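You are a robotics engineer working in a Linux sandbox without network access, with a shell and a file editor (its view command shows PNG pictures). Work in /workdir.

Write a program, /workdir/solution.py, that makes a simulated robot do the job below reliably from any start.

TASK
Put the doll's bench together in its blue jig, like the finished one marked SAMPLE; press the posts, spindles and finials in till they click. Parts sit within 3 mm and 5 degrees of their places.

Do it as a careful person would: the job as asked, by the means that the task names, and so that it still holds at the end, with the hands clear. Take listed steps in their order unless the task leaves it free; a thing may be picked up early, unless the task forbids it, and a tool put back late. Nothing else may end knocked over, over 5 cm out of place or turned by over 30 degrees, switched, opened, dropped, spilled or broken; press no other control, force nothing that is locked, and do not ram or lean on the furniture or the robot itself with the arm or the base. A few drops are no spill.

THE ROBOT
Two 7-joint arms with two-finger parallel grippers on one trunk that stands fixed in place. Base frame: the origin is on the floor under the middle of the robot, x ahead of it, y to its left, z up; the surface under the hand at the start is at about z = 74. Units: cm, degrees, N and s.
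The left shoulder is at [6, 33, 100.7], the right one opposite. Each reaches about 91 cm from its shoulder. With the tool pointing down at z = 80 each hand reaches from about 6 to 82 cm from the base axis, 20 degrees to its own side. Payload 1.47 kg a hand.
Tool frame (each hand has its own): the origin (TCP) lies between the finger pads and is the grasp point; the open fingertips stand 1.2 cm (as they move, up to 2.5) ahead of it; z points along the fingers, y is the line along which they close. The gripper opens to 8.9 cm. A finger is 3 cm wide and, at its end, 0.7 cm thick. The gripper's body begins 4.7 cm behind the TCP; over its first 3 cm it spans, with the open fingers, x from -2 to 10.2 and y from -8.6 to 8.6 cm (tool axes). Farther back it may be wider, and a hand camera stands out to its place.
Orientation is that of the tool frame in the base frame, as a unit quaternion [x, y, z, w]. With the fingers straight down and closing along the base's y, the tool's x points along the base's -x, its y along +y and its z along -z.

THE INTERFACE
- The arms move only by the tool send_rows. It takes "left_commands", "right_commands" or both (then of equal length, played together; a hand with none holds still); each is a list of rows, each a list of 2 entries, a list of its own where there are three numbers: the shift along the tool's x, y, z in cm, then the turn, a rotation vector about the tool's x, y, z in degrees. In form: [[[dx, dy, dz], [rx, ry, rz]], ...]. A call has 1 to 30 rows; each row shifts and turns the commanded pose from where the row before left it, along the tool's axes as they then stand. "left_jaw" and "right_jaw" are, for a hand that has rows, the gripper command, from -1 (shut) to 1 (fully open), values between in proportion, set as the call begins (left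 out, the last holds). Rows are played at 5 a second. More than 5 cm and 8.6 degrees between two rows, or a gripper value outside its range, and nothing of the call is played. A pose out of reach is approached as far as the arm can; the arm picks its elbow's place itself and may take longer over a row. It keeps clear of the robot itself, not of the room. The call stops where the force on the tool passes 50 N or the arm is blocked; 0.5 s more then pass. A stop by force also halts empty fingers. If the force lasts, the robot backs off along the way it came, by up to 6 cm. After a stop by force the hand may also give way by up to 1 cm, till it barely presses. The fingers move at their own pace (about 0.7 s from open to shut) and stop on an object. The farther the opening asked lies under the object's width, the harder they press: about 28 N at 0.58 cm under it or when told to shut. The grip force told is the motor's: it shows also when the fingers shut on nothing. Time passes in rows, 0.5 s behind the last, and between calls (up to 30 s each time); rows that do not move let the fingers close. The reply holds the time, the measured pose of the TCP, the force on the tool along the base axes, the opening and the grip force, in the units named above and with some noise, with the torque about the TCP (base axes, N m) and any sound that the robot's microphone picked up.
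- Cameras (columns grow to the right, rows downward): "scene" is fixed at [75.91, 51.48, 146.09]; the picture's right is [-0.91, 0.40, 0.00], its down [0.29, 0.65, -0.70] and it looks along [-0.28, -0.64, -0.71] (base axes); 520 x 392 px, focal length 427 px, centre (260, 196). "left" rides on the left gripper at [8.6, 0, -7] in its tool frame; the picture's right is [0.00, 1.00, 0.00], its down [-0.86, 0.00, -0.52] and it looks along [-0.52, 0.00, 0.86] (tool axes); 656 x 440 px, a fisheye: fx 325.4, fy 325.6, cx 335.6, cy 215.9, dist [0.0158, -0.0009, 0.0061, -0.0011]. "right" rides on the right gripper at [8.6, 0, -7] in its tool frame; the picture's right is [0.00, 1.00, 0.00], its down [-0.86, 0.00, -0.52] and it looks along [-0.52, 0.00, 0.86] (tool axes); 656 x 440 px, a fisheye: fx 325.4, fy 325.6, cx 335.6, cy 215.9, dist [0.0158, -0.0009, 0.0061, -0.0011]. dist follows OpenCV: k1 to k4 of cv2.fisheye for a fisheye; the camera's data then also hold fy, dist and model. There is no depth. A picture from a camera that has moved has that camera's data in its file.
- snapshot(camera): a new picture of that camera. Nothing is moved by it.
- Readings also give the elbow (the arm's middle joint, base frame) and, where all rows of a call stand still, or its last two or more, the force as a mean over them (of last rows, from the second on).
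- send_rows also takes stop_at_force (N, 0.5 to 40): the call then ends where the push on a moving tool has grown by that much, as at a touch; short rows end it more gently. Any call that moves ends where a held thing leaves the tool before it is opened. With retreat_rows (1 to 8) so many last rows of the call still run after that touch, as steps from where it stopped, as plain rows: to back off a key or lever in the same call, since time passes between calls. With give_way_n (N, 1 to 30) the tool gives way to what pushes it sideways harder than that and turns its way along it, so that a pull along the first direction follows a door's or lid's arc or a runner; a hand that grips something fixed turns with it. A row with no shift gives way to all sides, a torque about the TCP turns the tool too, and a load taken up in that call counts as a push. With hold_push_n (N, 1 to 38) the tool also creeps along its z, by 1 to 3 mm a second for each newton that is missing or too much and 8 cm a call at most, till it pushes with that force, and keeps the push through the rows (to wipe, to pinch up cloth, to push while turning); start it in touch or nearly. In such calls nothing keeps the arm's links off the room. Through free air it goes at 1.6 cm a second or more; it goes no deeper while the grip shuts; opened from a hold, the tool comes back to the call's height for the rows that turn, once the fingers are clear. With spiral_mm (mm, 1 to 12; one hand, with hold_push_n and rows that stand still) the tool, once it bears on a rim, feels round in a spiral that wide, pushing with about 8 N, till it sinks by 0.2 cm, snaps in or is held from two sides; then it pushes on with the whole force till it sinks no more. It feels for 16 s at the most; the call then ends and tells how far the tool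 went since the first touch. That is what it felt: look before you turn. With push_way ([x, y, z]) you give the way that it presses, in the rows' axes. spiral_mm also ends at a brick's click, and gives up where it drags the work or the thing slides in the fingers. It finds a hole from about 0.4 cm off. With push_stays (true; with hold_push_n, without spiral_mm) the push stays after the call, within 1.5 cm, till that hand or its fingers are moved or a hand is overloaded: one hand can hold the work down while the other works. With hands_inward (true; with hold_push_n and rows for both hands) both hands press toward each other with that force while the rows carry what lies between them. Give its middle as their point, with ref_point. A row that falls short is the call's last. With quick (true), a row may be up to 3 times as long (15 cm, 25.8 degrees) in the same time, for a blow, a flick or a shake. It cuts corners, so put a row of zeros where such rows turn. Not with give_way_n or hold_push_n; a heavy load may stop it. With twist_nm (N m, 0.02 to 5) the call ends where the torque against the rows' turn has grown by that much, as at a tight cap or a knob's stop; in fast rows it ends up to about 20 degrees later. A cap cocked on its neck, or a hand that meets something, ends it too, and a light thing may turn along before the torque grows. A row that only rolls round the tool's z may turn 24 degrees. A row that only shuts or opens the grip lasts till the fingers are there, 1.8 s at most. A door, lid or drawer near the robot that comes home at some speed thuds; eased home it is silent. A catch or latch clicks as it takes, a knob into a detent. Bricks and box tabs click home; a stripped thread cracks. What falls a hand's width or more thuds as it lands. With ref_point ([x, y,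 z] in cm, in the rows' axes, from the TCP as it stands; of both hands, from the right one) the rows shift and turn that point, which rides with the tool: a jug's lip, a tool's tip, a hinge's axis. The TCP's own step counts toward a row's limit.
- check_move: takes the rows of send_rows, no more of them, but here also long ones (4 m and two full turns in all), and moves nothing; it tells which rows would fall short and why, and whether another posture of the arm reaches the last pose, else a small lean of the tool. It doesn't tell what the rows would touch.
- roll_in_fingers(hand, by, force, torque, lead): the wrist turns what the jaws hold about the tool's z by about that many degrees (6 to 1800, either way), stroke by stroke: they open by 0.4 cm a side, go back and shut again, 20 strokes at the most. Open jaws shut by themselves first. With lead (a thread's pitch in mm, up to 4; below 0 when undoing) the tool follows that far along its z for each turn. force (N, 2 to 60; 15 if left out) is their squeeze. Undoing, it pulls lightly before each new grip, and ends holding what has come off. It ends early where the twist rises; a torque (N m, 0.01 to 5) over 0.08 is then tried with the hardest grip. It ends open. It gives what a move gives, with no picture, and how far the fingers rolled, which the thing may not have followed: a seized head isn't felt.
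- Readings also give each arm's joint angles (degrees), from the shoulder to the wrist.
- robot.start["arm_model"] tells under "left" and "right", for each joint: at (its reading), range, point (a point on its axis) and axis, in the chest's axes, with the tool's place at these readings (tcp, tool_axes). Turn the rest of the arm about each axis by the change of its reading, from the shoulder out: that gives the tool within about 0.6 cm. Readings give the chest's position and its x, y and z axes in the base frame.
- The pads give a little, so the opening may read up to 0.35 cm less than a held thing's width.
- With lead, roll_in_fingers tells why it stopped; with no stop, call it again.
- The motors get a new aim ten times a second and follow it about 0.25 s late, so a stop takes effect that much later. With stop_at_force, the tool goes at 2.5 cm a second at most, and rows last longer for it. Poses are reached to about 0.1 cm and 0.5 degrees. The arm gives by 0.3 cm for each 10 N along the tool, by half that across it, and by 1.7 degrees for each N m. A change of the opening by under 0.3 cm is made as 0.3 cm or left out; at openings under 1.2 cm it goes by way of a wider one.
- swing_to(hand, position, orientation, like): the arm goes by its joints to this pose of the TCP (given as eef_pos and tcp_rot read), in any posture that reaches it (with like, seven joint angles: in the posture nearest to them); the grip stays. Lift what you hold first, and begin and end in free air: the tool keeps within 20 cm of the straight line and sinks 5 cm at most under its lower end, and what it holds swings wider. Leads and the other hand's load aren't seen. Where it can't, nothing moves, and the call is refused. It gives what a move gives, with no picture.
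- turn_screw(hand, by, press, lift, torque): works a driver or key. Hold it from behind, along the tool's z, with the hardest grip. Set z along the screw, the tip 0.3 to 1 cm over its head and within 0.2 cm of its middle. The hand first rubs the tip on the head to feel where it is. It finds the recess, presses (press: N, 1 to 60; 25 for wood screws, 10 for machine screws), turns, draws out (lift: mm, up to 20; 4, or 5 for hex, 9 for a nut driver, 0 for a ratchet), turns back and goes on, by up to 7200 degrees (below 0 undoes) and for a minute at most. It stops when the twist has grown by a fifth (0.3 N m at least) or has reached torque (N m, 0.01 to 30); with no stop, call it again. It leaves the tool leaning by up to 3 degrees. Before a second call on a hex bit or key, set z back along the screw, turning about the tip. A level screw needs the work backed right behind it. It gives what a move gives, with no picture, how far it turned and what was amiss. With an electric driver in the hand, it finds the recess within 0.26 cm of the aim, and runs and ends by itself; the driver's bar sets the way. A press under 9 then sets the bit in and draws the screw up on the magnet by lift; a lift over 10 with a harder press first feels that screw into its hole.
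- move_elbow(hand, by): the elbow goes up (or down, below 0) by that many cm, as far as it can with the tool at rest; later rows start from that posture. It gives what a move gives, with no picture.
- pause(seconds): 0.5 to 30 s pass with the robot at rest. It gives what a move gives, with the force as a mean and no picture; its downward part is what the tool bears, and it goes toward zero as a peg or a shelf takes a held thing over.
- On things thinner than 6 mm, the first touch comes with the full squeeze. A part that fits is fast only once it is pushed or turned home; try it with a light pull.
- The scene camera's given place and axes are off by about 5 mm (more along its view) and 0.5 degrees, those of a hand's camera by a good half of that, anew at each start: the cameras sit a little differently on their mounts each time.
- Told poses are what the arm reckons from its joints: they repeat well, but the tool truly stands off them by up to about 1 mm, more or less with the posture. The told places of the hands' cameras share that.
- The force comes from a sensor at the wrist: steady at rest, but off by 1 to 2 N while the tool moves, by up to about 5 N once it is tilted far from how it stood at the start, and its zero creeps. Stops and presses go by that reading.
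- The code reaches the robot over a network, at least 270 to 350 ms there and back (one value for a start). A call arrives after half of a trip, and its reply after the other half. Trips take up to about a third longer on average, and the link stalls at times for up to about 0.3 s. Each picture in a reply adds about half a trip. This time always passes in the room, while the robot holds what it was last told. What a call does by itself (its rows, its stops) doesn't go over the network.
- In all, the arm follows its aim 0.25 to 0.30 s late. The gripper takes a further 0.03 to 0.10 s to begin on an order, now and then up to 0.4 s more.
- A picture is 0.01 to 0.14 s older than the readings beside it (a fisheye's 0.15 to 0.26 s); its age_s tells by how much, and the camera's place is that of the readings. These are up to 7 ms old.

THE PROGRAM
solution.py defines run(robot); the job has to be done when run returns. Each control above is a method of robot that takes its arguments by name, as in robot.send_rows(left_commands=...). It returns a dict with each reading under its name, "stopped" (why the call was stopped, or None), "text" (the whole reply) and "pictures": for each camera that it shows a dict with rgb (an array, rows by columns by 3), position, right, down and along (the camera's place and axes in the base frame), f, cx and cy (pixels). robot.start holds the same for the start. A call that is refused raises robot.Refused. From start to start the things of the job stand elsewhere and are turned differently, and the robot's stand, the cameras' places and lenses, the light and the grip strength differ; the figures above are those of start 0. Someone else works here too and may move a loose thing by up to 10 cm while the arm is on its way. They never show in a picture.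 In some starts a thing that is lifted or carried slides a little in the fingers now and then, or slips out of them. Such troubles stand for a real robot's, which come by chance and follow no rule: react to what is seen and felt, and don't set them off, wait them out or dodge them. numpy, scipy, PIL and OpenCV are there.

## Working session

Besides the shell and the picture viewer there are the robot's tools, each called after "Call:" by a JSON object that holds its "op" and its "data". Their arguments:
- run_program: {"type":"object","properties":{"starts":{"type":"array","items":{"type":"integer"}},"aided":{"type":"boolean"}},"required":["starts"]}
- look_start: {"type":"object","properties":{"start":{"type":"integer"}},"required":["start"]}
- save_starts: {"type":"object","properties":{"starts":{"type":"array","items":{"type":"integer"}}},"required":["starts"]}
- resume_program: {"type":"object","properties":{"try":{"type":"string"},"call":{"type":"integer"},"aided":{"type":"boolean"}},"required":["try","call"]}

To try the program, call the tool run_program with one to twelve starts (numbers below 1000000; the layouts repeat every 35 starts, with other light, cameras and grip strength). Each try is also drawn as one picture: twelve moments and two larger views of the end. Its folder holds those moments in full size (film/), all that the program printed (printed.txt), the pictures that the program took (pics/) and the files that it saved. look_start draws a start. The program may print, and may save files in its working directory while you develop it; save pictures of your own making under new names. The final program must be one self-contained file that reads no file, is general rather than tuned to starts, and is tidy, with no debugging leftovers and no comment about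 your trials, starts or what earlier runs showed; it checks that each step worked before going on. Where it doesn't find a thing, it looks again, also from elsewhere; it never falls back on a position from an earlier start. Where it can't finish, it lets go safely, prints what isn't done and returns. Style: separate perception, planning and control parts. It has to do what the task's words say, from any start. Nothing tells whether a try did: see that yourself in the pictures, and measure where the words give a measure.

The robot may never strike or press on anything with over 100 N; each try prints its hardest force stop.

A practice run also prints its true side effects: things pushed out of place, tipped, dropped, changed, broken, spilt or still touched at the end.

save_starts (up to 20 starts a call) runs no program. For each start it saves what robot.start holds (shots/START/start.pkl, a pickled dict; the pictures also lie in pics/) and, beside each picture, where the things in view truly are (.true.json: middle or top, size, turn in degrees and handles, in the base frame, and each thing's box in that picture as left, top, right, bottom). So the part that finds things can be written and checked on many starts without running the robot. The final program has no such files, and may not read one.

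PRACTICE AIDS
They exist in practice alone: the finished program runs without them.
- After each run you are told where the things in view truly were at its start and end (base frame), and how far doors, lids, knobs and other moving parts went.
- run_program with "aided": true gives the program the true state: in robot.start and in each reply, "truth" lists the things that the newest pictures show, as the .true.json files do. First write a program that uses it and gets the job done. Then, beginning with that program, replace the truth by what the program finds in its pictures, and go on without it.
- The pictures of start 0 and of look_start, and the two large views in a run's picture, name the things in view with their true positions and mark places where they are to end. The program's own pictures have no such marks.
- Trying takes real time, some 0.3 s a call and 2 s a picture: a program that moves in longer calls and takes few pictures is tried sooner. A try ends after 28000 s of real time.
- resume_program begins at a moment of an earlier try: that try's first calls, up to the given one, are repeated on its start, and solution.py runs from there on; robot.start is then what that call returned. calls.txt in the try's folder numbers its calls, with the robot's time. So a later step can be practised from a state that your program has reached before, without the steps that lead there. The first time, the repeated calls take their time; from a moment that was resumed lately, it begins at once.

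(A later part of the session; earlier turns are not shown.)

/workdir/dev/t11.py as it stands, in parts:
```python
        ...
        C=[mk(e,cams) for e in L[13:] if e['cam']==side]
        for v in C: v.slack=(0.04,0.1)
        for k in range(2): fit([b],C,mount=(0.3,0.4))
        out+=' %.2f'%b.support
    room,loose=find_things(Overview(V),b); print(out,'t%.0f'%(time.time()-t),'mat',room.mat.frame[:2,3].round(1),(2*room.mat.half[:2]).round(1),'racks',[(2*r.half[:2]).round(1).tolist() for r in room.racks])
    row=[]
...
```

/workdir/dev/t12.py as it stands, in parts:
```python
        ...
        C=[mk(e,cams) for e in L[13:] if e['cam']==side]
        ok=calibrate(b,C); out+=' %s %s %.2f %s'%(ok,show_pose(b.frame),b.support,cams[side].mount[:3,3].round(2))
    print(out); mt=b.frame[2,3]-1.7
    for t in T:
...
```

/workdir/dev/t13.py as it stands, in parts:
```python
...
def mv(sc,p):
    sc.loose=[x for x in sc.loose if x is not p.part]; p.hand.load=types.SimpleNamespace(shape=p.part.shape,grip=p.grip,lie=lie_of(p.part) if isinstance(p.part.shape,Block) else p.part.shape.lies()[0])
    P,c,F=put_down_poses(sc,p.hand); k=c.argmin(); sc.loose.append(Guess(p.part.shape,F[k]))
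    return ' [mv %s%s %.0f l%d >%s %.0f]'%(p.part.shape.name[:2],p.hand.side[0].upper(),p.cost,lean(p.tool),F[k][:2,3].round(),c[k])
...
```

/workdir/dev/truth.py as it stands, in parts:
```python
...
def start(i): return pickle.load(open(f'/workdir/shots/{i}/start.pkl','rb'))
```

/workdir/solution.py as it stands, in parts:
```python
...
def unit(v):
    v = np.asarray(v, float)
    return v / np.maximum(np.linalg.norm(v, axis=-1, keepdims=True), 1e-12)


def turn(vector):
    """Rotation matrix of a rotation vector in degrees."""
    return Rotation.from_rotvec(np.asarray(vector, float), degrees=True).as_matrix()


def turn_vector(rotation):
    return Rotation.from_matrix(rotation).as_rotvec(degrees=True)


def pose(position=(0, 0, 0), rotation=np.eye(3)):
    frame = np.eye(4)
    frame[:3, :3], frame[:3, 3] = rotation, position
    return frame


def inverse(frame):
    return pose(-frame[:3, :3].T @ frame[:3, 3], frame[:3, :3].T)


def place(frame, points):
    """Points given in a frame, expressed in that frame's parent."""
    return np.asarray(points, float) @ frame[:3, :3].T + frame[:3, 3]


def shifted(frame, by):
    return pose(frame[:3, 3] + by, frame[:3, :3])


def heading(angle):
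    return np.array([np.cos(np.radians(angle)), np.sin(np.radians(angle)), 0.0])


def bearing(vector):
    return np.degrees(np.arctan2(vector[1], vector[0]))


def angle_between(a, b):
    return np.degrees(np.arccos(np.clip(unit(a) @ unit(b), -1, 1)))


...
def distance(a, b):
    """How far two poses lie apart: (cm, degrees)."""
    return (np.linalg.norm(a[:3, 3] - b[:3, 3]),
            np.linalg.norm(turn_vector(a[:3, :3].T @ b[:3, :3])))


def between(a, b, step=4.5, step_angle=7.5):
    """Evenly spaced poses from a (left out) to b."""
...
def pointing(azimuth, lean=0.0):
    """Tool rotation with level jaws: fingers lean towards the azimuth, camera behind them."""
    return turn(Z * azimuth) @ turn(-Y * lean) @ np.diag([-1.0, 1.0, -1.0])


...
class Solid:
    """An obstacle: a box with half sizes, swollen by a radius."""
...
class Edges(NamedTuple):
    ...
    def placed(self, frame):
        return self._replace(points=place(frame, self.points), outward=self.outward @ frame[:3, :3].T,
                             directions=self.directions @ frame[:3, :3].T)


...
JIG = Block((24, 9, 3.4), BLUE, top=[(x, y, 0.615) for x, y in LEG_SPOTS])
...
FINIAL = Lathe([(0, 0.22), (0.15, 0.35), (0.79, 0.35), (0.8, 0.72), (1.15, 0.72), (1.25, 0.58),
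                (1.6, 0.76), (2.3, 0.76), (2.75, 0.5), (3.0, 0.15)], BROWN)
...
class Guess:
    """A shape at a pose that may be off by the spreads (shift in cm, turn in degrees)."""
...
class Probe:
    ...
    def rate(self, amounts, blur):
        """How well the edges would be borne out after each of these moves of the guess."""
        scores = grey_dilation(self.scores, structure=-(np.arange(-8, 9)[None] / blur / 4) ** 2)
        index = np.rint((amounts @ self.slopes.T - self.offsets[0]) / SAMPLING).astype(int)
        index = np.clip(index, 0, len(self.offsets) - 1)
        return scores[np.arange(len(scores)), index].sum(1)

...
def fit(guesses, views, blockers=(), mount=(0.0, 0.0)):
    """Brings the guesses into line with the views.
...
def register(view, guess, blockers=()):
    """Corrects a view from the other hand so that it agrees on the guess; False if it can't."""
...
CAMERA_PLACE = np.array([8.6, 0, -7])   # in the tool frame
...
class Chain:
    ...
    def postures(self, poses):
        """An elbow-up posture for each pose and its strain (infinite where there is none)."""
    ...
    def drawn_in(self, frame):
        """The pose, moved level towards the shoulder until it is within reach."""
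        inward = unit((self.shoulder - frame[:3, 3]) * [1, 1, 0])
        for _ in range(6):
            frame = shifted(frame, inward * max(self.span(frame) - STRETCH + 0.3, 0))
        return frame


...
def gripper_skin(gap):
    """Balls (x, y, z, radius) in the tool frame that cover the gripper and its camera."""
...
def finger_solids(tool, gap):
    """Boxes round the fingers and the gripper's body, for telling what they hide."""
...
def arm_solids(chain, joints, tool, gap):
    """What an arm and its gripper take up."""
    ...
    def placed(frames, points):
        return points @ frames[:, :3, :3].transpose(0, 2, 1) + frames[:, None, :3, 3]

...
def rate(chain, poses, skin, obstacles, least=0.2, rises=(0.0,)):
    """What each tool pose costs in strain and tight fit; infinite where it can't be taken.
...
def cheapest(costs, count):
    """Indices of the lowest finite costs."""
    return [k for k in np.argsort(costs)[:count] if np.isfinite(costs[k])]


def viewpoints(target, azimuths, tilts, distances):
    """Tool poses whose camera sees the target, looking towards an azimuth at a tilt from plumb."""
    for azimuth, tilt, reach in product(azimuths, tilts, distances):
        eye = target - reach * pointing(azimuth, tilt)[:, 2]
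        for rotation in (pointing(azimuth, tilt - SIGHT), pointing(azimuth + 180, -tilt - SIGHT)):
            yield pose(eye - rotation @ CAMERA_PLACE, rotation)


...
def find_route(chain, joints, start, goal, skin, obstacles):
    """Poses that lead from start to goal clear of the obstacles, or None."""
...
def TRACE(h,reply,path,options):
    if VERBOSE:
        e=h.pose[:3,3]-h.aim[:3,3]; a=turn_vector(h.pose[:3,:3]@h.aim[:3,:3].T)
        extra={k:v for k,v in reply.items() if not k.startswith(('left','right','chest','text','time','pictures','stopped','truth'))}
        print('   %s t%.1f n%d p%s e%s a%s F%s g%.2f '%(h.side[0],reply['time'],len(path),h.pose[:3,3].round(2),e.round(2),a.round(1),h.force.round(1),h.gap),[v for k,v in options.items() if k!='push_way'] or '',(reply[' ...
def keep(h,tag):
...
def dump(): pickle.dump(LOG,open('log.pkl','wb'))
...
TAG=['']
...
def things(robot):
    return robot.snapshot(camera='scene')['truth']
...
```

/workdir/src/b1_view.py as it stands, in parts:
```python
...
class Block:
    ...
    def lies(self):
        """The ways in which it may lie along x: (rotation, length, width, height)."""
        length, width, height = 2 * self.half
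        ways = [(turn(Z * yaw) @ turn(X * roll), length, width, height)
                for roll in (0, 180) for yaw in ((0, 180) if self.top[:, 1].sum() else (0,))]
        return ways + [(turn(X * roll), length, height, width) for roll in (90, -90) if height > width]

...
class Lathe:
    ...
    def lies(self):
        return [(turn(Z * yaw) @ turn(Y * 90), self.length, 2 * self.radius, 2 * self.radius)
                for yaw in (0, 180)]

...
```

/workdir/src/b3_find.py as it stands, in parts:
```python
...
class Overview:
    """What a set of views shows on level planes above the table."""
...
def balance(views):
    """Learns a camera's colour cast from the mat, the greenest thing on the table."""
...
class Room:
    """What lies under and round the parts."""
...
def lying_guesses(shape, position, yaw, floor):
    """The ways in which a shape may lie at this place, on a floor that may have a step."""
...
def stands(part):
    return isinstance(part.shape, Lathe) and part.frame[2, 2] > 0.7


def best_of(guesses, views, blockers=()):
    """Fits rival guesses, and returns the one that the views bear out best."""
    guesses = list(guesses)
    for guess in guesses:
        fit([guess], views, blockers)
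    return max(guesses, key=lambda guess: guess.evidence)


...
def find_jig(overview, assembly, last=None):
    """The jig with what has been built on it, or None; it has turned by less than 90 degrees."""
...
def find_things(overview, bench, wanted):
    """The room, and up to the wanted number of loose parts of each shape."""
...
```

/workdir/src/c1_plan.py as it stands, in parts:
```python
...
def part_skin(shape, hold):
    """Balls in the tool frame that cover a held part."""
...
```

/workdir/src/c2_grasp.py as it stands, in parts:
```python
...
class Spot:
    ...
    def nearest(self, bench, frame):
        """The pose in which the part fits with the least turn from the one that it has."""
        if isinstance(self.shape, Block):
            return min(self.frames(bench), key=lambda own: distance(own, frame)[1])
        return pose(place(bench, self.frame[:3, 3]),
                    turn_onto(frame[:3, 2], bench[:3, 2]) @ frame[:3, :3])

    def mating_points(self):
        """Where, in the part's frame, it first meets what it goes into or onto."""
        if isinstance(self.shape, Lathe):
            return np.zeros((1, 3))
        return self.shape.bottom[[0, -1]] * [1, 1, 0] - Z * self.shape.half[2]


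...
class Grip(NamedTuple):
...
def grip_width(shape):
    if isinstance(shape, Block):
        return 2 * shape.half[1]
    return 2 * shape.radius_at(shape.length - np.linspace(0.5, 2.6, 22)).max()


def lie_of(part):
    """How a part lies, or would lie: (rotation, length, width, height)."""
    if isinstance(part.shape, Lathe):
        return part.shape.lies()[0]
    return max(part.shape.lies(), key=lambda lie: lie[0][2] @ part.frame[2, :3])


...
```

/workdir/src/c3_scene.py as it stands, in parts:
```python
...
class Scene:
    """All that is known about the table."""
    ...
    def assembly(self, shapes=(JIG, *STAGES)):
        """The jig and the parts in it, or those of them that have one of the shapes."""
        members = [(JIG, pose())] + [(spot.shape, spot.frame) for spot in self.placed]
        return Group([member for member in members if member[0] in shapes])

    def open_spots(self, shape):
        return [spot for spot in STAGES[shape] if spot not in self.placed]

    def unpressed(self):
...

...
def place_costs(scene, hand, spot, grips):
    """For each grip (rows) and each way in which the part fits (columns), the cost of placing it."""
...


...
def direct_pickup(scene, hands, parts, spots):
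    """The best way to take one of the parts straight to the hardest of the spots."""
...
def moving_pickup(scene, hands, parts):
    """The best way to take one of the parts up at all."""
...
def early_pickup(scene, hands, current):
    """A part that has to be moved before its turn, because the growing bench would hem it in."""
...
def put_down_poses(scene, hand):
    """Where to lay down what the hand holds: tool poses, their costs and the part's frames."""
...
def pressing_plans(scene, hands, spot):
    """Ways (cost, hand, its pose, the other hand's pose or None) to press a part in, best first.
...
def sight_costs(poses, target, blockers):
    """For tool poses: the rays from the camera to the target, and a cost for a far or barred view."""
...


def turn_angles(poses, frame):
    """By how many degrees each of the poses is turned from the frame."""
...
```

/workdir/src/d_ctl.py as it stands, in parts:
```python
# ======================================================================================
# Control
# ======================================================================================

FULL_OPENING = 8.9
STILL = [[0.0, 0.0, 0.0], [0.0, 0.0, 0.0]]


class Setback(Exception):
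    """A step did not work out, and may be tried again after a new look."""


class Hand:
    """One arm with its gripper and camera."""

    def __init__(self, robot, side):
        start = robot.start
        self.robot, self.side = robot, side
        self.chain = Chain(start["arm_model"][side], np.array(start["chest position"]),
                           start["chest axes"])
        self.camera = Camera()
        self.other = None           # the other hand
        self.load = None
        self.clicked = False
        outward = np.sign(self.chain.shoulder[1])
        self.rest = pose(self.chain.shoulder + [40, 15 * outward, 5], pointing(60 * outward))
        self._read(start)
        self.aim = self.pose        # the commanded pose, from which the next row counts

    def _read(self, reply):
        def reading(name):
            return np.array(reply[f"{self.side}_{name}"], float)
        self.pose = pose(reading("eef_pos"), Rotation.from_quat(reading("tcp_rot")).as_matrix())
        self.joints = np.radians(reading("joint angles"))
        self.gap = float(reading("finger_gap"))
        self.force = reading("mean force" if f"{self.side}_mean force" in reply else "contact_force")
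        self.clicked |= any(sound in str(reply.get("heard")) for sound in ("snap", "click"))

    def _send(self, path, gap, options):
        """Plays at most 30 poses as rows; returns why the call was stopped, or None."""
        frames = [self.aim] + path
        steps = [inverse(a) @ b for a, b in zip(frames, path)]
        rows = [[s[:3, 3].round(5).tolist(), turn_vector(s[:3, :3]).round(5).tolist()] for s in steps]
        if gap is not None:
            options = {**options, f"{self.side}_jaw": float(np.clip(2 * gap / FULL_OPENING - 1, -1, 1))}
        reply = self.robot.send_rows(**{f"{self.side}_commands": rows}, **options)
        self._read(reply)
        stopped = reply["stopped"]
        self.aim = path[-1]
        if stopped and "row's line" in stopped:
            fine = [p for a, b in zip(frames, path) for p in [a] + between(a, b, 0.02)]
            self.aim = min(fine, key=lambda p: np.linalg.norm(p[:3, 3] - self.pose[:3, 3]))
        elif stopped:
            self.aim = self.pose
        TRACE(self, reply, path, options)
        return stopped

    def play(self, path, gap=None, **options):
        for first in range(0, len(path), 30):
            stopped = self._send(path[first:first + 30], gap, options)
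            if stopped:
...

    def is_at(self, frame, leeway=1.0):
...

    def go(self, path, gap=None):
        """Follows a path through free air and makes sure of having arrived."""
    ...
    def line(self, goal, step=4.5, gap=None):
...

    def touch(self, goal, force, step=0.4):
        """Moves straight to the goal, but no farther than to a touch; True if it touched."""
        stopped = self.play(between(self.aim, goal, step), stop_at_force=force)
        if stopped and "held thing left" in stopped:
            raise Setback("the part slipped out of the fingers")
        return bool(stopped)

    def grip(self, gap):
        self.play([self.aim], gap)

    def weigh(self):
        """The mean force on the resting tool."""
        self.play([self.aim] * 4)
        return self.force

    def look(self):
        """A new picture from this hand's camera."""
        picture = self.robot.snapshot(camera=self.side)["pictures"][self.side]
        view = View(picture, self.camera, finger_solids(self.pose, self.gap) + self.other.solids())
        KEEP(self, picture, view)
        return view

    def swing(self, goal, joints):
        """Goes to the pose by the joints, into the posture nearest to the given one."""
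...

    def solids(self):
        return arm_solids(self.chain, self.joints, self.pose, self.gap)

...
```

View /workdir/view/m.png

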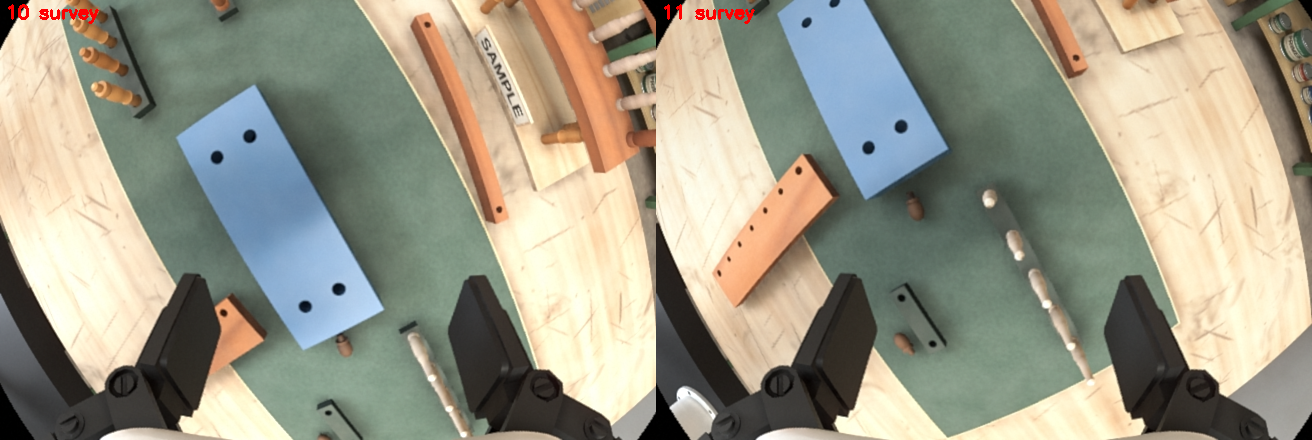

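```bash
cd /workdir && python3 - <<'E'
p='src/d_ctl.py'; s=open(p).read()
s=s.replace('''class Hand:
    """One arm with its gripper and camera."""
''','''class Load(NamedTuple):
    """What a hand holds."""
    shape: object
    grip: Grip
    lie: tuple      # how it is to lie, should it be put down
    spot: Spot      # None if it is only being moved


class Hand:
    """One arm with its gripper and camera."""
''')
s=s.replace('''        outward = np.sign(self.chain.shoulder[1])
        self.rest = pose(self.chain.shoulder + [40, 15 * outward, 5], pointing(60 * outward))
''','''        self.outward = np.sign(self.chain.shoulder[1])
        self.rest = pose(self.chain.shoulder + [40, 15 * self.outward, 5], pointing(60 * self.outward))
''')
s=s.replace('''        reply = self.robot.send_rows(**{f"{self.side}_commands": rows}, **options)
        self._read(reply)
        stopped = reply["stopped"]
''','''        reply = self.robot.send_rows(**{f"{self.side}_commands": rows}, **options)
        self._read(reply)
        stopped = reply["stopped"]
''')
s=s.replace('''        TRACE(self, reply, path, options)
        return stopped
''','''        TRACE(self, reply, path, options)
        if self.load and ("held thing left" in str(stopped) or self.gap < 0.45):
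            name, self.load = self.load.shape.name, None
            raise Setback(f"the {name} slipped out of the fingers")
        return stopped
''')
s=s.replace('''        stopped = self.play(between(self.aim, goal, step), stop_at_force=force)
        if stopped and "held thing left" in stopped:
            raise Setback("the part slipped out of the fingers")
        return bool(stopped)

    def grip(self, gap):
        self.play([self.aim], gap)

    def weigh(self):
        """The mean force on the resting tool."""
        self.play([self.aim] * 4)
        return self.force
''','''        return bool(self.play(between(self.aim, goal, step), stop_at_force=force))

    def rise(self, height):
        self.line(shifted(self.aim, Z * height), 1.2)

    def settle(self, goal, points):
        """Comes down to the goal, again and again till the points (tool frame) are truly there."""
        aim = goal
        for _ in range(5):
            above = shifted(aim, 1.2 * Z)
            if self.play(between(self.aim, above, 1.0, 4) + between(above, aim, 0.25) + [aim]):
                raise Setback(f"the {self.side} hand met something")
            misses = (place(goal, points) - place(self.pose, points)) * [1, 1, 0]
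            if np.linalg.norm(misses, axis=1).max() < 0.045:
                break
            aim = shifted(aim, misses.mean(0))
            if len(points) > 1:
                aim[:3, :3] = goal[:3, :3] @ self.pose[:3, :3].T @ aim[:3, :3]

    def bear_down(self, force):
        """Pushes downward with this force until the hand is moved again."""
        self.play([self.aim] * 8, hold_push_n=force, push_way=(-self.aim[2, :3]).tolist(), push_stays=True)
        self.aim = self.pose

    def grip(self, gap):
        if gap == 0 or abs(gap - self.gap) > 0.3:
            self.play([self.aim], gap)

    def release(self):
        opening, self.load = self.load.grip.opening, None
        self.play([self.aim], opening + 0.2)

    def held(self):
        """Where the load is taken to be."""
        return Guess(self.load.shape, self.pose @ inverse(self.load.grip.hold))
''')
s=s.replace('''        self.force = reading("mean force" if f"{self.side}_mean force" in reply else "contact_force")
''','''        self.force = reading("contact_force")
''')
a=s.index('    def solids(self):')
s=s[:a]+'''    def solids(self, with_load=True):
        load = self.held().solids() if self.load and with_load else []
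        return arm_solids(self.chain, self.joints, self.pose, self.gap) + load

    def skin(self):
        load = [part_skin(self.load.shape, self.load.grip.hold)] if self.load else []
        return np.vstack([gripper_skin(self.gap), *load])

    def visit(self, poses, costs, obstacles):
        """Goes to the cheapest of the poses to which there is a way; returns its index, or None."""
        for k in cheapest(costs, 4):
            path = find_route(self.chain, self.joints, self.aim, poses[k], self.skin(),
                              obstacles + self.other.solids())
            if path is not None:
                self.go(path or [poses[k]])
                return k
        return None

    def travel(self, goal, obstacles):
        """Goes to the pose round the obstacles and the other arm, if need be by way of its rest."""
        if self.visit([goal], [0], obstacles) is None:
            self.park(obstacles)
            if self.visit([goal], [0], obstacles) is None:
                raise Setback(f"no way was found for the {self.side} hand")

    def park(self, obstacles):
        """Goes to rest beside the work, with the elbow up and the wrist unwound."""
        joints = self.chain.postures([self.rest])[0][0]
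        if not self.is_at(self.rest, 5) and self.visit([self.rest], [0], obstacles) is None:
            high = self.chain.drawn_in(pose([*self.aim[:2, 3], 108], self.aim[:3, :3]))
            if self.aim[2, 3] < 104 and self.visit([high], [0], obstacles) is None:
                raise Setback(f"the {self.side} hand found no way back")
        if not self.is_at(self.rest, 5) or np.abs(self.joints - joints).max() > np.radians(40):
            self.swing(self.rest, joints)
'''
s=s.replace("finger_solids(self.pose, self.gap) + self.other.solids())","finger_solids(self.pose, self.gap) + self.other.solids(False))")
open(p,'w').write(s)

open('src/e1_look.py','w').write('''

# ======================================================================================
# The job: looking
# ======================================================================================

SURVEY = [(48, 42), (48, 24), (48, 7), (74, 7), (74, 24), (74, 42)]     # on each hand's own side
ALL_THINGS = Solid(pose([60, 0, 70]), np.array([60, 90, 22]))           # before they have been seen


class Lookout:
    """Takes the pictures that are needed, and keeps the scene true to them."""

    def __init__(self, hands, scene):
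        self.hands, self.scene = hands, scene
        self.surveys = 0
        self.uncalibrated = list(hands)
        self.watching = False       # whether the free hand stands where it sees the other's work

    def obstacles(self):
        return self.scene.obstacles() if self.scene.room else [ALL_THINGS]

    def go_see(self, hand, target, tilts, distances, preference, obstacles, blockers=()):
        """Takes the camera to a good place for seeing the target; False if there is none."""
        poses = viewpoints(target, tilts, distances)
        rays, costs = sight_costs(poses, target, [*obstacles, *blockers])
        costs += rate(hand.chain, poses, hand.skin(), [*obstacles, *blockers, *hand.other.solids()], 2.0)
        costs += preference(poses, rays) + turn_angles(poses, hand.pose) / 150
        return hand.visit(poses, costs, obstacles) is not None

    def views_around(self, hand, target, count, tilts, distances):
        """Views of the target from sides that differ."""
        views, stops = [], []

        def novelty(poses, _):
            return -np.min([np.full(len(poses), 120)] + [turn_angles(poses, s) for s in stops], 0) / 20

        for _ in range(count):
            if self.go_see(hand, target, tilts, distances, novelty, self.obstacles()):
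                views.append(hand.look())
                stops.append(hand.pose)
        return views

    def sweep(self, hand):
        """Views of the hand's side of the table, from other places at each survey."""
        views, shift = [], 4 * heading(137 * self.surveys) * (self.surveys > 0)
        if not hand.load:
            hand.grip(FULL_OPENING)
        for x, y in SURVEY:
            if self.go_see(hand, shift + [x, y * hand.outward, TABLE_TOP + 1], (0, 12, 24), (32, 37),
                           lambda _, rays: 5 * np.linalg.norm(rays[:, :2], axis=1),
                           [ALL_THINGS, *self.obstacles()]):
                views.append(hand.look())
                views[-1].blockers += hand.held().solids(0.5) if hand.load else []
        hand.park([ALL_THINGS, *self.obstacles()])
        if views and hand in self.uncalibrated:
            balance(views)
        return views

    def survey(self):
        """Finds the jig and all the loose parts anew."""
        TAG[0] = "survey"
        scene = self.scene
        overview = Overview([view for hand in self.hands for view in self.sweep(hand)])
        self.surveys += 1
        bench = find_jig(overview, scene.assembly(), scene.bench)
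        if bench is None:
            raise Setback("the jig was not found")
        wanted = Counter(spot.shape for spot in SPOTS if spot not in scene.placed)
        wanted.subtract(hand.load.shape for hand in self.hands if hand.load)
        scene.bench = bench.frame
        scene.room, scene.loose = find_things(overview, bench, wanted)
        if self.uncalibrated:
            self.calibrate(bench)
            scene.bench = bench.frame
            scene.room, scene.loose = find_things(Overview(overview.views), bench, wanted)
        NOTE("survey", self)

    def calibrate(self, bench):
        TAG[0] = "calib"
        for hand in list(self.uncalibrated):
            views = self.views_around(hand, place(bench.frame, JIG.half * Z), 5, (10, 25, 45), (21,))
            hand.park(self.obstacles())
            if not calibrate(bench, views):
                hand.camera.mount = pose()
                raise Setback(f"the {hand.side} camera's views of the jig don't agree")
            self.uncalibrated.remove(hand)

    def refit(self, part, rivals, views):
        """Corrects a loose part by the best of the rival guesses."""
        best = best_of(rivals, views, self.scene.room.racks + self.scene.things(part))
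        NOTE("refit", part, best)
        if best.support < 0.5 or best.seen < 20:
            raise Setback(f"the {part.shape.name} is no longer where it was seen")
        part.frame = best.frame

    def study(self, hand, part):
        """Finds from near by just how a part lies."""
        TAG[0] = "study"
        reach = (15, 19) if part.shape is FINIAL else (19, 24)
        views = self.views_around(hand, part.middle, 2, (15, 35, 50), reach)
        if not views:
            raise Setback(f"the {part.shape.name} can't be seen from near by")
        along = part.frame[:3, :3] @ lie_of(part)[0][0]
        self.refit(part, lying_guesses(part.shape, part.middle, bearing(along), self.scene.room.floor), views)

    def recheck(self, hand, part):
        """Makes sure, from just above a part, that it is still there, and corrects its place."""
        TAG[0] = "recheck"
        twist = 0.7 if stands(part) else [0.3, 0.3, 12 / np.linalg.norm(part.solids()[0].half) ** 0.5 / 4]
        guess = Guess(part.shape, part.frame, [0.2, 0.2, 0.04], twist, pivot=part.shape.middle)
        self.refit(part, [guess], [hand.look()])

    def watch(self, hand, spot):
        """Has the free hand look at the other's work from the side."""
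        target = place(hand.held().frame, spot.mating_points().mean(0)) - HOVER * Z
        sight = unit(target - place(hand.pose, CAMERA_PLACE))
        lowered = [replace(solid, frame=shifted(solid.frame, -(HOVER + spot.depth) * Z))
                   for solid in hand.solids()]
        hand.other.grip(FULL_OPENING)
        self.watching = self.go_see(
            hand.other, target, (45, 60, 75), (16, 20, 25) if isinstance(spot.shape, Lathe) else (22, 28),
            lambda _, rays: 3 * np.abs(rays @ sight) - 1.5 * rays[:, 2], self.obstacles(), lowered)
        NOTE("watch", self, hand, target)

    def compare(self, hand, spot, rivals):
        """The best of the guesses at a part near its spot; the bench is corrected along with it."""
        scene = self.scene
        level = pose(scene.bench[:3, 3], turn(Z * bearing(scene.bench[:3, 0])))
        base = Guess(scene.assembly(spot.base), level, 0.25, [0.4, 0.4, 0.7], pivot=spot.frame[2, 3] * Z)
        others = scene.assembly(set(STAGES) - set(spot.base)).solids(level)
        hidden = others + rivals[0].solids(0.25)
        views = [hand.look()]
        fit([base], views, hidden)
        if self.watching:
            view = hand.other.look()
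            views += [view] if register(view, base, (0.25, 0.5), hidden) else []
        part = best_of(rivals, views, others + base.solids())
        fit([base, part], views, others)
        NOTE("compare", base, part, rivals, views, spot)
        if base.support < 0.5:
            raise Setback("the bench is no longer where it was seen")
        scene.bench = base.frame
        return part

    def measure(self, hand, spot):
        """Finds how the load sits in the fingers; returns the tool's pose with the load home."""
        TAG[0] = "measure"
        held, grip = hand.held(), hand.load.grip
        rivals = [Guess(held.shape, held.frame, [shift, 0.06, shift], [0.8, twist, 0.8],
                        hand.pose[:3, :3], place(grip.hold, 1.5 * Z))
                  for shift, twist in ((0.2, 1.5), (0.7, 7))]
        part = self.compare(hand, spot, rivals)
        if part.support < 0.45:
            raise Setback(f"the {part.shape.name} can't be made out in the fingers")
        hand.load = hand.load._replace(grip=grip._replace(hold=inverse(part.frame) @ hand.pose))
        return spot.nearest(self.scene.bench, part.frame) @ hand.load.grip.hold

    def judge(self, hand, spot):
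        """Looks at a part that was let go: how it stands, and whether it sits in its spot."""
        TAG[0] = "judge"
        frame = self.scene.bench @ spot.frame
        rivals = [Guess(spot.shape, shifted(frame, Z * up), shift, twist)
                  for up, shift, twist in ((0.2 * spot.clicks, 0.1, 1), (spot.depth, 0.4, 4))]
        part = self.compare(hand, spot, rivals)
        if part.support < 0.45:
            raise Setback(f"the {spot.shape.name} did not stay in its place")
        home = spot.nearest(self.scene.bench, part.frame)
        misses = place(part.frame, spot.mating_points()) - place(home, spot.mating_points())
        sits = (np.abs(misses) < [0.25, 0.25, 0.25 + 0.25 * spot.clicks]).all()
        return part, sits and distance(part.frame, home)[1] < 5
''')

open('src/e2_job.py','w').write('''

# ======================================================================================
# The job: building
# ======================================================================================

PRESSING_FORCES = (16, 24, 32, 40)
HOLDING_FORCE = 8
MOST_STEPS, MOST_SETBACKS = 70, 14


class Builder:
    """Carries out the steps, and checks each of them."""

    def __init__(self, robot):
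        self.hands = left, right = Hand(robot, "left"), Hand(robot, "right")
        left.other, right.other = right, left
        self.scene = Scene()
        self.lookout = Lookout(self.hands, self.scene)
        self.prepared = set()       # the shapes before whose turn the way has been cleared

    def park(self, hand):
        self.lookout.watching = False
        hand.park(self.lookout.obstacles())

    def plan_pickup(self, hands, parts, moving=False):
        spots = self.scene.open_spots(parts[0].shape)
        direct = not moving and direct_pickup(self.scene, hands, parts, spots)
        return direct or moving_pickup(self.scene, hands, parts)

    def pick(self, pickup):
        """Looks at a part from near by, takes it and lifts it."""
        scene, hand, part = self.scene, pickup.hand, pickup.part
        NOTE("pick", pickup)
        self.park(hand.other)
        if not stands(part):
            hand.grip(FULL_OPENING)
            self.lookout.study(hand, part)
            pickup = self.plan_pickup([hand], [part], pickup.spot is None)
            NOTE("pick", pickup)
            if not pickup:
                return
        grip, before = pickup.grip, part.frame
        hand.grip(grip.opening)
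        hand.travel(shifted(pickup.tool, APPROACH * Z), scene.obstacles())
        self.lookout.recheck(hand, part)
        tool = shifted(pickup.tool, np.zeros(3))
        spin = turn(Z * turn_vector(part.frame[:3, :3] @ before[:3, :3].T)[2] * (not stands(part)))
        middle = place(before, part.shape.middle)
        tool = pose(part.middle + spin @ (tool[:3, 3] - middle), spin @ tool[:3, :3])
        hand.line(shifted(tool, (APPROACH - 0.5) * Z))
        to_floor = isinstance(part.shape, Lathe) and not stands(part)
        if hand.touch(shifted(tool, -0.4 * to_floor * Z), 3.5, 0.3):
            if hand.pose[2, 3] > tool[2, 3] + 0.4:
                raise Setback(f"the fingers met something on their way down to the {part.shape.name}")
            hand.play([shifted(hand.pose, 0.08 * Z)])
        hand.grip(0)
        if not min(grip.width, grip_width(part.shape)) - 0.4 < hand.gap < grip.width + 0.4:
            hand.grip(grip.opening)
            raise Setback(f"the fingers did not shut on the {part.shape.name} as they should")
        hand.load = Load(part.shape, grip, lie_of(part), pickup.spot)
        scene.loose = [other for other in scene.loose if other is not part]
        hand.rise(APPROACH)

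    def put_down(self, hand):
        """Lays the load down where it can be taken well."""
        scene, shape = self.scene, hand.load.shape
        self.park(hand.other)
        poses, costs, frames = put_down_poses(scene, hand)
        k = hand.visit([shifted(tool, APPROACH * Z) for tool in poses], costs, scene.obstacles())
        if k is None:
            raise Setback(f"no free place was found for the {shape.name}")
        NOTE("put_down", frames[k], costs[k])
        hand.touch(shifted(poses[k], -1.0 * Z), 3.5, 0.3)
        hand.release()
        scene.loose.append(Guess(shape, frames[k]))
        hand.rise(APPROACH)

    def bring_over(self, hand, spot):
        """Takes the load to just above its spot; False if that can't be done as it is held."""
        grip = hand.load.grip
        self.park(hand.other)
        poses = [shifted(frame, (spot.depth + HOVER) * Z) @ grip.hold for frame in spot.frames(self.scene.bench)]
        costs = place_costs(self.scene, hand, spot, [grip])[0] + turn_angles(np.array(poses), hand.pose) / 300
        if hand.visit(poses, costs, self.scene.obstacles()) is None:
            return False
        self.lookout.watch(hand, spot)
        return True

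    def lower(self, hand, spot, home):
        """Lets the load down into its spot; True if it went in."""
        below = shifted(hand.aim, (home[2, 3] - hand.pose[2, 3] - 0.7) * Z)
        for force in (3, 6, 10):
            hand.touch(below, force, 0.15)
            depth = spot.depth + home[2, 3] - hand.pose[2, 3]
            NOTE("lower", force, depth, hand)
            if depth > spot.depth - 0.35:
                break
        return depth > max(ENTRY, spot.depth - 0.5)

    def insert(self, hand):
        """Puts the load into its spot, guided by the pictures of both hands."""
        scene, spot = self.scene, hand.load.spot
        if not self.bring_over(hand, spot):
            return self.put_down(hand)
        hand.clicked = False
        for _ in range(7):
            home = self.lookout.measure(hand, spot)
            tips = place(inverse(hand.load.grip.hold), spot.mating_points())
            entry = shifted(home, (spot.depth + 0.3) * Z)
            misses = place(entry, tips) - place(hand.pose, tips)
            NOTE("miss", misses)
            if (np.abs(misses) > [0.07, 0.07, 0.3]).any():
                hand.settle(entry, tips)
            elif self.lower(hand, spot, home):
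                break
            else:
                hand.line(shifted(entry, Z), 1.0)
        else:
            hand.load = hand.load._replace(spot=None)
            raise Setback(f"the {spot.shape.name} would not go into its place")
        hand.release()
        hand.rise(APPROACH)
        part, sits = self.lookout.judge(hand, spot)
        if sits:
            scene.placed.append(spot)
            scene.clicked += [spot] if spot.clicks and hand.clicked else []
        else:
            scene.loose.append(part)

    def press(self, spot):
        """Presses a part in with the shut fingertips till it clicks."""
        plans = pressing_plans(self.scene, self.hands, spot)
        if not plans:
            raise Setback(f"no way was found to press the {spot.shape.name}")
        _, hand, tool, rest = plans[0]
        NOTE("press", plans[0])
        self.park(hand.other)
        for own, goal in [(hand, tool)] + ([] if rest is None else [(hand.other, rest)]):
            own.grip(0)
            own.travel(shifted(goal, HOVER * Z), self.scene.obstacles())
        if rest is not None:
            if not hand.other.touch(shifted(rest, -0.8 * Z), 3, 0.2):
                raise Setback("the holding hand did not feel the bench")
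            hand.other.bear_down(HOLDING_FORCE)
        hand.clicked = False
        if not hand.touch(shifted(tool, -0.9 * Z), 3, 0.2):
            raise Setback(f"the {spot.shape.name} was not felt in its place")
        z0 = hand.pose[2, 3]
        for force in PRESSING_FORCES:
            hand.touch(shifted(tool, -4.5 * Z), force, 0.15)
            NOTE("push", force, z0 - tool[2, 3], hand.pose[2, 3] - z0, hand.clicked)
            if hand.clicked:
                break
        hand.line(shifted(tool, HOVER * Z), 1.0)
        if rest is not None:
            hand.other.line(shifted(rest, HOVER * Z), 1.0)
        if not hand.clicked:
            raise Setback(f"the {spot.shape.name} did not click")
        self.scene.clicked.append(spot)

    def step(self):
        """Does the next thing that is to be done; False if there is none."""
        scene = self.scene
        loaded = next((hand for hand in self.hands if hand.load), None)
        shape = next((shape for shape in STAGES if scene.open_spots(shape)), None)
        if loaded:
            (self.insert if loaded.load.spot else self.put_down)(loaded)
        elif scene.unpressed():
            self.press(scene.unpressed()[0])
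        elif shape is None:
            return False
        elif shape not in self.prepared:
            pickup = early_pickup(scene, self.hands, shape)
            if pickup:
                self.pick(pickup)
            else:
                self.prepared.add(shape)
        else:
            parts = [part for part in scene.loose if part.shape is shape]
            pickup = parts and self.plan_pickup(self.hands, parts)
            if not pickup:
                raise Setback(f"no {shape.name} was found within reach")
            self.pick(pickup)
        return True

    def withdraw(self):
        """Lifts the hands off whatever they were at, and takes them to their rests."""
        for hand in self.hands:
            hand.aim = hand.pose
            if hand.pose[2, 3] < hand.rest[2, 3] - 3:
                hand.touch(hand.chain.drawn_in(shifted(hand.pose, APPROACH * Z)), 12, 0.5)
        for hand in sorted(self.hands, key=lambda own: distance(own.pose, own.rest)[0]):
            self.park(hand)

    def work(self):
        """Goes through the steps; after a setback it withdraws and looks at everything again."""
        steps = 0
        for _ in range(MOST_SETBACKS):
            try:
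                self.withdraw()
                self.lookout.survey()
                while steps < MOST_STEPS and self.step():
                    steps += 1
                return
            except (Setback, self.hands[0].robot.Refused) as setback:
                print(f"Setback: {setback}")

    def finish(self):
        """Lays down what is still held, takes the hands clear and tells what is left undone."""
        for action in [lambda h=hand: h.load and self.put_down(h) for hand in self.hands] + [self.withdraw]:
            try:
                action()
            except (Setback, self.hands[0].robot.Refused) as setback:
                print(f"Setback: {setback}")
        undone = [f"{spot.shape.name} not in place" for spot in SPOTS if spot not in self.scene.placed]
        undone += [f"{spot.shape.name} not clicked in" for spot in self.scene.unpressed()]
        print("Not done: " + ", ".join(undone) if undone else "The bench is put together.")


def run(robot):
    builder = Builder(robot)
    builder.work()
    builder.finish()
''')
E
cat > dev/trace.py <<'E'


import pickle, time as _time, traceback, sys
np.set_printoptions(suppress=True,linewidth=220,precision=2)
LOG=[]; TAG=['']; DETAIL=open('detail.txt','w') if __name__!='lib' else sys.stdout; NOW=[0.0]; B=[None]; FIRST=True
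def D(*a): print(*a,file=DETAIL,flush=True)
def show_pose(F): return '%s yaw %.1f tilt %.1f'%(F[:3,3].round(2),bearing(F[:3,0]),angle_between(F[:3,2],Z))
def TRACE(h,reply,path,options):
    NOW[0]=reply['time']; e=h.pose[:3,3]-path[-1][:3,3]; a=turn_vector(h.pose[:3,:3]@path[-1][:3,:3].T)
    D('      %s t%.1f n%d p%s e%s a%s F%s g%.2f'%(h.side[0],reply['time'],len(path),h.pose[:3,3].round(2),e.round(2),a.round(1),h.force.round(1),h.gap),[v for k,v in options.items() if k!='push_way'] or '',(reply['stopped'] or '')[:60],reply.get('heard') or '')
def KEEP(h,picture,view):
    pic=dict(picture); 
    LOG.append(dict(tag=TAG[0],cam=h.side,pic=pic,T={x.side:x.pose for x in (h,h.other)},J={x.side:x.joints for x in (h,h.other)},gap=h.gap,gaps={x.side:x.gap for x in (h,h.other)},mount=h.camera.mount.copy(),tint=h.camera.mat_tint.copy(),state=freeze()))
    D('      picture',len(LOG)-1,TAG[0],h.side)
SHAPES={s.name:s for s in (JIG,*STAGES)}
def freeze():
    b=B[0]; s=b.scene; so=lambda x:(x.frame,x.half,x.radius)
    return dict(time=NOW[0],bench=s.bench,room=s.room and (so(s.room.mat),[so(r) for r in s.room.racks]),loose=[(p.shape.name,p.frame) for p in s.loose],placed=[SPOTS.index(x) for x in s.placed],clicked=[SPOTS.index(x) for x in s.clicked],
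      cams={h.side:(h.camera.mount,h.camera.mat_tint) for h in b.hands},loads={h.side:h.load and (h.load.shape.name,tuple(h.load.grip),h.load.lie,h.load.spot and SPOTS.index(h.load.spot)) for h in b.hands},prepared=[x.name for x in b.prepared],model=b.hands[0].robot.start['arm_model'])
def thaw(b,st):
    s=b.scene; s.bench=st['bench']; s.room=st['room'] and Room(Solid(*st['room'][0]),[Solid(*r) for r in st['room'][1]]); s.loose=[Guess(SHAPES[n],f) for n,f in st['loose']]
    s.placed=[SPOTS[i] for i in st['placed']]; s.clicked=[SPOTS[i] for i in st['clicked']]; b.prepared={SHAPES[n] for n in st['prepared']}; b.lookout.uncalibrated=[]
    for h in b.hands:
        h.camera.mount,h.camera.mat_tint=st['cams'][h.side]; l=st['loads'][h.side]
        h.load=l and Load(SHAPES[l[0]],Grip(*l[1]),l[2],None if l[3] is None else SPOTS[l[3]])
def lean(T): return round(angle_between(T[:3,2],-Z))
def NOTE(what,*a):
    if what=='survey':
        s=a[0].scene; D('SURVEY jig',show_pose(s.bench),'mat',s.room.mat.frame[:2,3],2*s.room.mat.half[:2],'racks',[(r.frame[:2,3].round(0).tolist(),(2*r.half[:2]).round(1).tolist()) for r in s.room.racks])
        D('   ',' | '.join('%s %s %.2f'%(p.shape.name[:4],p.middle.round(1),p.support) for p in s.loose))
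    elif what=='pick':
        p=a[0]; D('PICK t%.0f'%NOW[0],p and (p.part.shape.name,p.hand.side,p.part.middle.round(1),'cost %.1f lean %d'%(p.cost,lean(p.tool)),p.spot and SPOTS.index(p.spot)))
    elif what=='refit': D('  refit',TAG[0],'moved',(a[1].middle-a[0].middle).round(2),'turn %.1f sup %.2f n%d'%(distance(a[0].frame,a[1].frame)[1],a[1].support,a[1].seen))
    elif what=='watch': D('  watch',a[0].watching,'lean',lean(a[1].pose),'ray',(a[2]-place(a[1].other.pose,CAMERA_PLACE)).round(0))
    elif what=='compare':
        base,part,rivals,views,spot=a; rel=inverse(base.frame)@part.frame
        D('  %s views %d base %.2f n%d %s part %.2f n%d rel %s yaw %.1f tilt %.1f'%(TAG[0],len(views),base.support,base.seen,show_pose(base.frame),part.support,part.seen,(rel[:3,3]-spot.frame[:3,3]).round(2),bearing(rel[:3,0]),angle_between(rel[:3,2],Z)),'rival',[r is part for r in rivals].index(True),['%.2f'%r.support for r in rivals])
    elif what=='miss': D('  miss',a[0].round(2).tolist())
    elif what=='lower': D('  lower %d N depth %.2f'%a[:2],a[2].force.round(1),a[2].clicked)
    elif what=='put_down': D('PUT',show_pose(a[0]),'%.1f'%a[1])
    elif what=='press': c,h,t,r=a[0]; D('PRESS t%.0f'%NOW[0],h.side,'cost %.1f lean'%c,lean(t),r is not None and lean(r))
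    elif what=='push': D('  push %d first %.2f now %.2f'%a[:3],a[3])
    else: D(what,*a)
_print=print
def print(*a,**k):
    if 'file' not in k:
        _print('t%.0f #%d'%(NOW[0],len(LOG)),*a); _print('>>>>',*a,file=DETAIL,flush=True)
    else: _print(*a,**k)
RESUME=None
def run(robot):
    t0=_time.time(); c0=_time.process_time()
    try:
        if RESUME:
            st=pickle.load(open(RESUME[0]+'/steps.pkl','rb'))[RESUME[1]]; robot.start['arm_model']=st['model']
        b=B[0]=Builder(robot); steps=[]; step=b.step
        def logged():
            steps.append(freeze()); D('STEP',len(steps)-1,'t%.1f'%NOW[0]); pickle.dump(steps,open('steps.pkl','wb')); return step()
        b.step=logged
        if RESUME:
            thaw(b,st)
            try:
                for _ in range(RESUME[2]):
                    if not b.step(): break
                if RESUME[2]<50: return
            except Setback as e:
                print('Setback:',e)
                if RESUME[2]<50: return
                b.work()
        else: b.work()
        b.finish()
    except Exception: traceback.print_exc(file=sys.stdout)
    finally:
        pickle.dump(LOG,open('log.pkl','wb')); print('real %.0f cpu %.0f'%(_time.time()-t0,_time.process_time()-c0))
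E
cat > build.sh <<'E'
#!/bin/bash
# usage: build.sh [python line to append]   (development build with tracing)
cd /workdir; cat src/[a-e]*.py dev/trace.py > solution.py; echo "$1" >> solution.py; python3 -m py_compile solution.py; python3 -m pyflakes solution.py 2>/dev/null | head
E
sed -i 's/^MOST_STEPS, MOST_SETBACKS = 70, 14/MOST_STEPS, MOST_SETBACKS = 70, 3/' src/e2_job.py; ./build.sh; cd dev; python3 - <<'E'
import re
s=open('t11.py').read()
s=s.replace("find_things(Overview(V),b)","find_things(Overview(V),b,Counter(x.shape for x in SPOTS))").replace("""        for v in C: v.slack=(0.04,0.1)
        for k in range(2): fit([b],C,mount=(0.3,0.4))
""","""        calibrate(b,C)
""")
open('t11.py','w').write(s)
E
python3 t11.py
```

```text
15 jig [62.754  1.963 76.558] yaw -90.33 tilt 0.22 0.87 0.94 0.92 t14 mat [64.2  2.3] [83.4 32.4] racks [[20.4, 2.7], [15.9, 3.0], [8.7, 2.7], [5.1, 2.1]]
   15 leg e0.05 s0.77 | leg e0.07 s0.75 | leg e0.12 s0.72 | leg e0.10 s0.74 | seat e0.07 s0.97 y-162/-162 t4/4 | rail e0.07 s0.99 y164/164 t4/4 | spin e0.09 s0.80 | spin e0.07 s0.91 | spin e0.05 s0.88 | spin e0.04 s0.86 | spin e0.05 s0.88 | post e0.07 s0.95 | post e0.16 s0.90 | fini e0.26 s0.80 y69/-116 | fini e0.05 s1.00 y-8/-98
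16 jig [62.762  2.135 77.243] yaw -89.98 tilt 0.11 0.97 0.95 0.93 t14 mat [64.2  2.3] [83.4 32.4] racks [[20.1, 2.7], [15.9, 3.0], [8.7, 2.4], [5.7, 2.1]]
   15 leg e0.20 s0.74 | leg e0.19 s0.78 | leg e0.18 s0.71 | leg e0.20 s0.75 | seat e0.22 s0.94 y89/89 t15/16 | rail e0.07 s0.78 y80/80 t90/90 | spin e0.07 s0.95 | spin e0.08 s0.88 | spin e0.06 s0.88 | spin e0.06 s0.92 | spin e0.06 s0.89 | post e0.14 s0.94 | post e0.15 s0.89 | fini e0.10 s0.95 y159/-22 | fini e0.06 s1.00 y159/-112
17 jig [72.565  4.808 76.237] yaw -74.06 tilt 0.20 0.94 0.95 0.99 t14 mat [69.4  7.3] [83.1 32.4] racks [[15.9, 2.4], [12.0, 2.4], [8.7, 2.7], [5.4, 2.1], [3.6, 2.4], [2.7, 2.4]]
   15 leg e0.09 s0.80 | leg e0.08 s0.81 | leg e0.09 s0.77 | leg e0.08 s0.80 | seat e0.11 s0.99 y103/103 t8/8 | rail e0.09 s0.96 y89/-91 t0/0 | spin e0.04 s0.97 | spin e0.04 s0.95 | spin e0.05 s0.90 | spin e0.03 s0.93 | spin e0.02 s0.83 | post e0.07 s0.93 | post e0.11 s0.94 | fini e0.08 s0.97 y-66/113 | fini e0.05 s0.89 y-76/104
10 jig [67.883 -6.012 76.786] yaw -5.08 tilt 0.39 0.94 0.99 0.95 t15 mat [64.7 -2.8] [82.8 32.7] racks [[20.1, 2.7], [15.9, 2.7], [8.4, 2.7], [5.4, 2.1]]
   15 leg e0.11 s0.72 | leg e0.17 s0.66 | leg e0.11 s0.72 | leg e0.08 s0.75 | seat e0.08 s0.93 y-71/-71 t6/6 | rail e0.19 s0.97 y95/-85 t0/0 | spin e0.08 s0.79 | spin e0.10 s0.82 | spin e0.10 s0.82 | spin e0.09 s0.85 | spin e0.11 s0.87 | post e0.07 s0.90 | post e0.06 s0.91 | fini e0.21 s0.98 y129/38 | fini e0.15 s0.89 y-106/73
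12 jig [67.486 -7.936 77.011] yaw -90.25 tilt 0.27 0.76 1.00 0.99 t15 mat [69.3 -7.6] [83.4 32.3] racks [[15.9, 2.7], [8.7, 2.7], [7.2, 2.4], [7.2, 2.4], [5.1, 2.1], [3.9, 2.4]]
   15 leg e0.16 s0.78 | leg e0.17 s0.81 | leg e0.18 s0.80 | leg e0.15 s0.74 | seat e0.09 s0.93 y9/9 t4/3 | rail e0.06 s0.96 y82/-98 t0/0 | spin e0.07 s0.85 | spin e0.07 s0.80 | spin e0.07 s0.93 | spin e0.09 s0.89 | spin e0.09 s0.78 | post e0.10 s0.94 | post e0.12 s0.89 | fini e0.07 s0.79 y-101/80 | fini e0.13 s0.80 y94/-84
28 jig [62.225  6.831 76.723] yaw -90.07 tilt 0.26 0.98 0.97 0.96 t59 mat [64.4  7.3] [83.1 32.1] racks [[20.1, 2.7], [16.2, 3.0], [8.4, 2.7], [5.7, 2.1]]
   15 leg e0.15 s0.72 | leg e0.08 s0.75 | leg e0.10 s0.77 | leg e0.14 s0.76 | seat e0.08 s0.97 y-91/-91 t15/15 | rail e0.06 s0.94 y115/-65 t9/10 | spin e0.03 s0.81 | spin e0.07 s0.92 | spin e0.08 s0.87 | spin e0.08 s0.82 | spin e0.03 s0.86 | post e0.03 s0.93 | post e0.03 s0.92 | fini e0.04 s0.86 y63/-118 | fini e0.27 s0.62 y-169/-170
```

Call:
{"op": "run_program", "data": {"starts": [18]}}

```text
start 18: the program ran to its end; ended at 856 s after 324 calls; force stops 0; side effects: none; picture: runs/021_start18/film.png
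truly, at the start (base frame, cm): blue leg jig middle [65.6, 0.3, 76.7], turned 95.0 degrees; doll bench leg middle [55.0, 34.2, 79.4], turned -90.0 degrees; doll bench leg middle [55.0, 29.8, 79.4], turned -90.0 degrees; doll bench leg middle [55.0, 25.4, 79.4], turned -90.0 degrees; doll bench leg middle [55.0, 21.0, 79.4], turned -90.0 degrees; doll bench seat middle [52.6, 5.3, 75.8], turned -84.0 degrees; crest rail middle [42.8, -7.2, 75.3], turned 97.0 degrees; pale back spindle middle [68.0, -15.5, 79.6], turned -90.0 degrees; pale back spindle middle [68.0, -19.9, 79.6], turned -90.0 degrees; pale back spindle middle [68.0, -24.3, 79.6], turned -90.0 degrees; pale back spindle middle [68.0, -28.7, 79.6], turned -90.0 degrees; pale back spindle middle [68.0, -33.1, 79.6], turned -90.0 degrees; thick back post middle [68.0, 31.0, 79.6], turned -90.0 degrees; thick back post middle [68.0, 25.0, 79.6], turned -90.0 degrees; acorn finial middle [58.3, -16.8, 75.7], turned 6.0 degrees; acorn finial middle [49.2, -31.4, 75.7], turned -107.0 degrees
truly, at the end (base frame, cm): blue leg jig middle [65.6, 0.3, 76.7], turned 95.0 degrees; doll bench leg middle [64.5, -7.9, 79.8], turned 110.0 degrees; doll bench leg middle [63.1, 8.1, 79.8], turned -84.0 degrees; doll bench leg middle [66.7, 8.4, 79.8], turned -158.0 degrees; doll bench leg middle [68.1, -7.5, 79.8], turned -118.0 degrees; doll bench seat middle [65.6, 0.3, 84.0], turned -85.0 degrees; crest rail middle [42.8, -7.2, 75.3], turned 97.0 degrees; pale back spindle middle [68.0, -15.5, 79.6], turned -90.0 degrees; pale back spindle middle [68.0, -19.9, 79.6], turned -90.0 degrees; pale back spindle middle [68.0, -24.3, 79.6], turned -90.0 degrees; pale back spindle middle [68.0, -28.7, 79.6], turned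 -90.0 degrees; pale back spindle middle [68.0, -33.1, 79.6], turned -90.0 degrees; thick back post middle [68.4, -9.5, 88.4], turned -129.0 degrees; thick back post middle [68.0, 25.0, 79.6], turned -90.0 degrees; acorn finial middle [58.3, -16.8, 75.7], turned 6.0 degrees; acorn finial middle [49.2, -31.4, 75.7], turned -107.0 degrees
t355 #43 Setback: the right hand fell short of its aim
t713 #82 Setback: the right hand fell short of its aim
t839 #94 Setback: the post was not felt in its place
t856 #94 Not done: post not in place, spindle not in place, spindle not in place, spindle not in place, spindle not in place, spindle not in place, crest rail not in place, finial not in place, finial not in place, post not clicked in
t856 #94 real 1180 cpu 147
```

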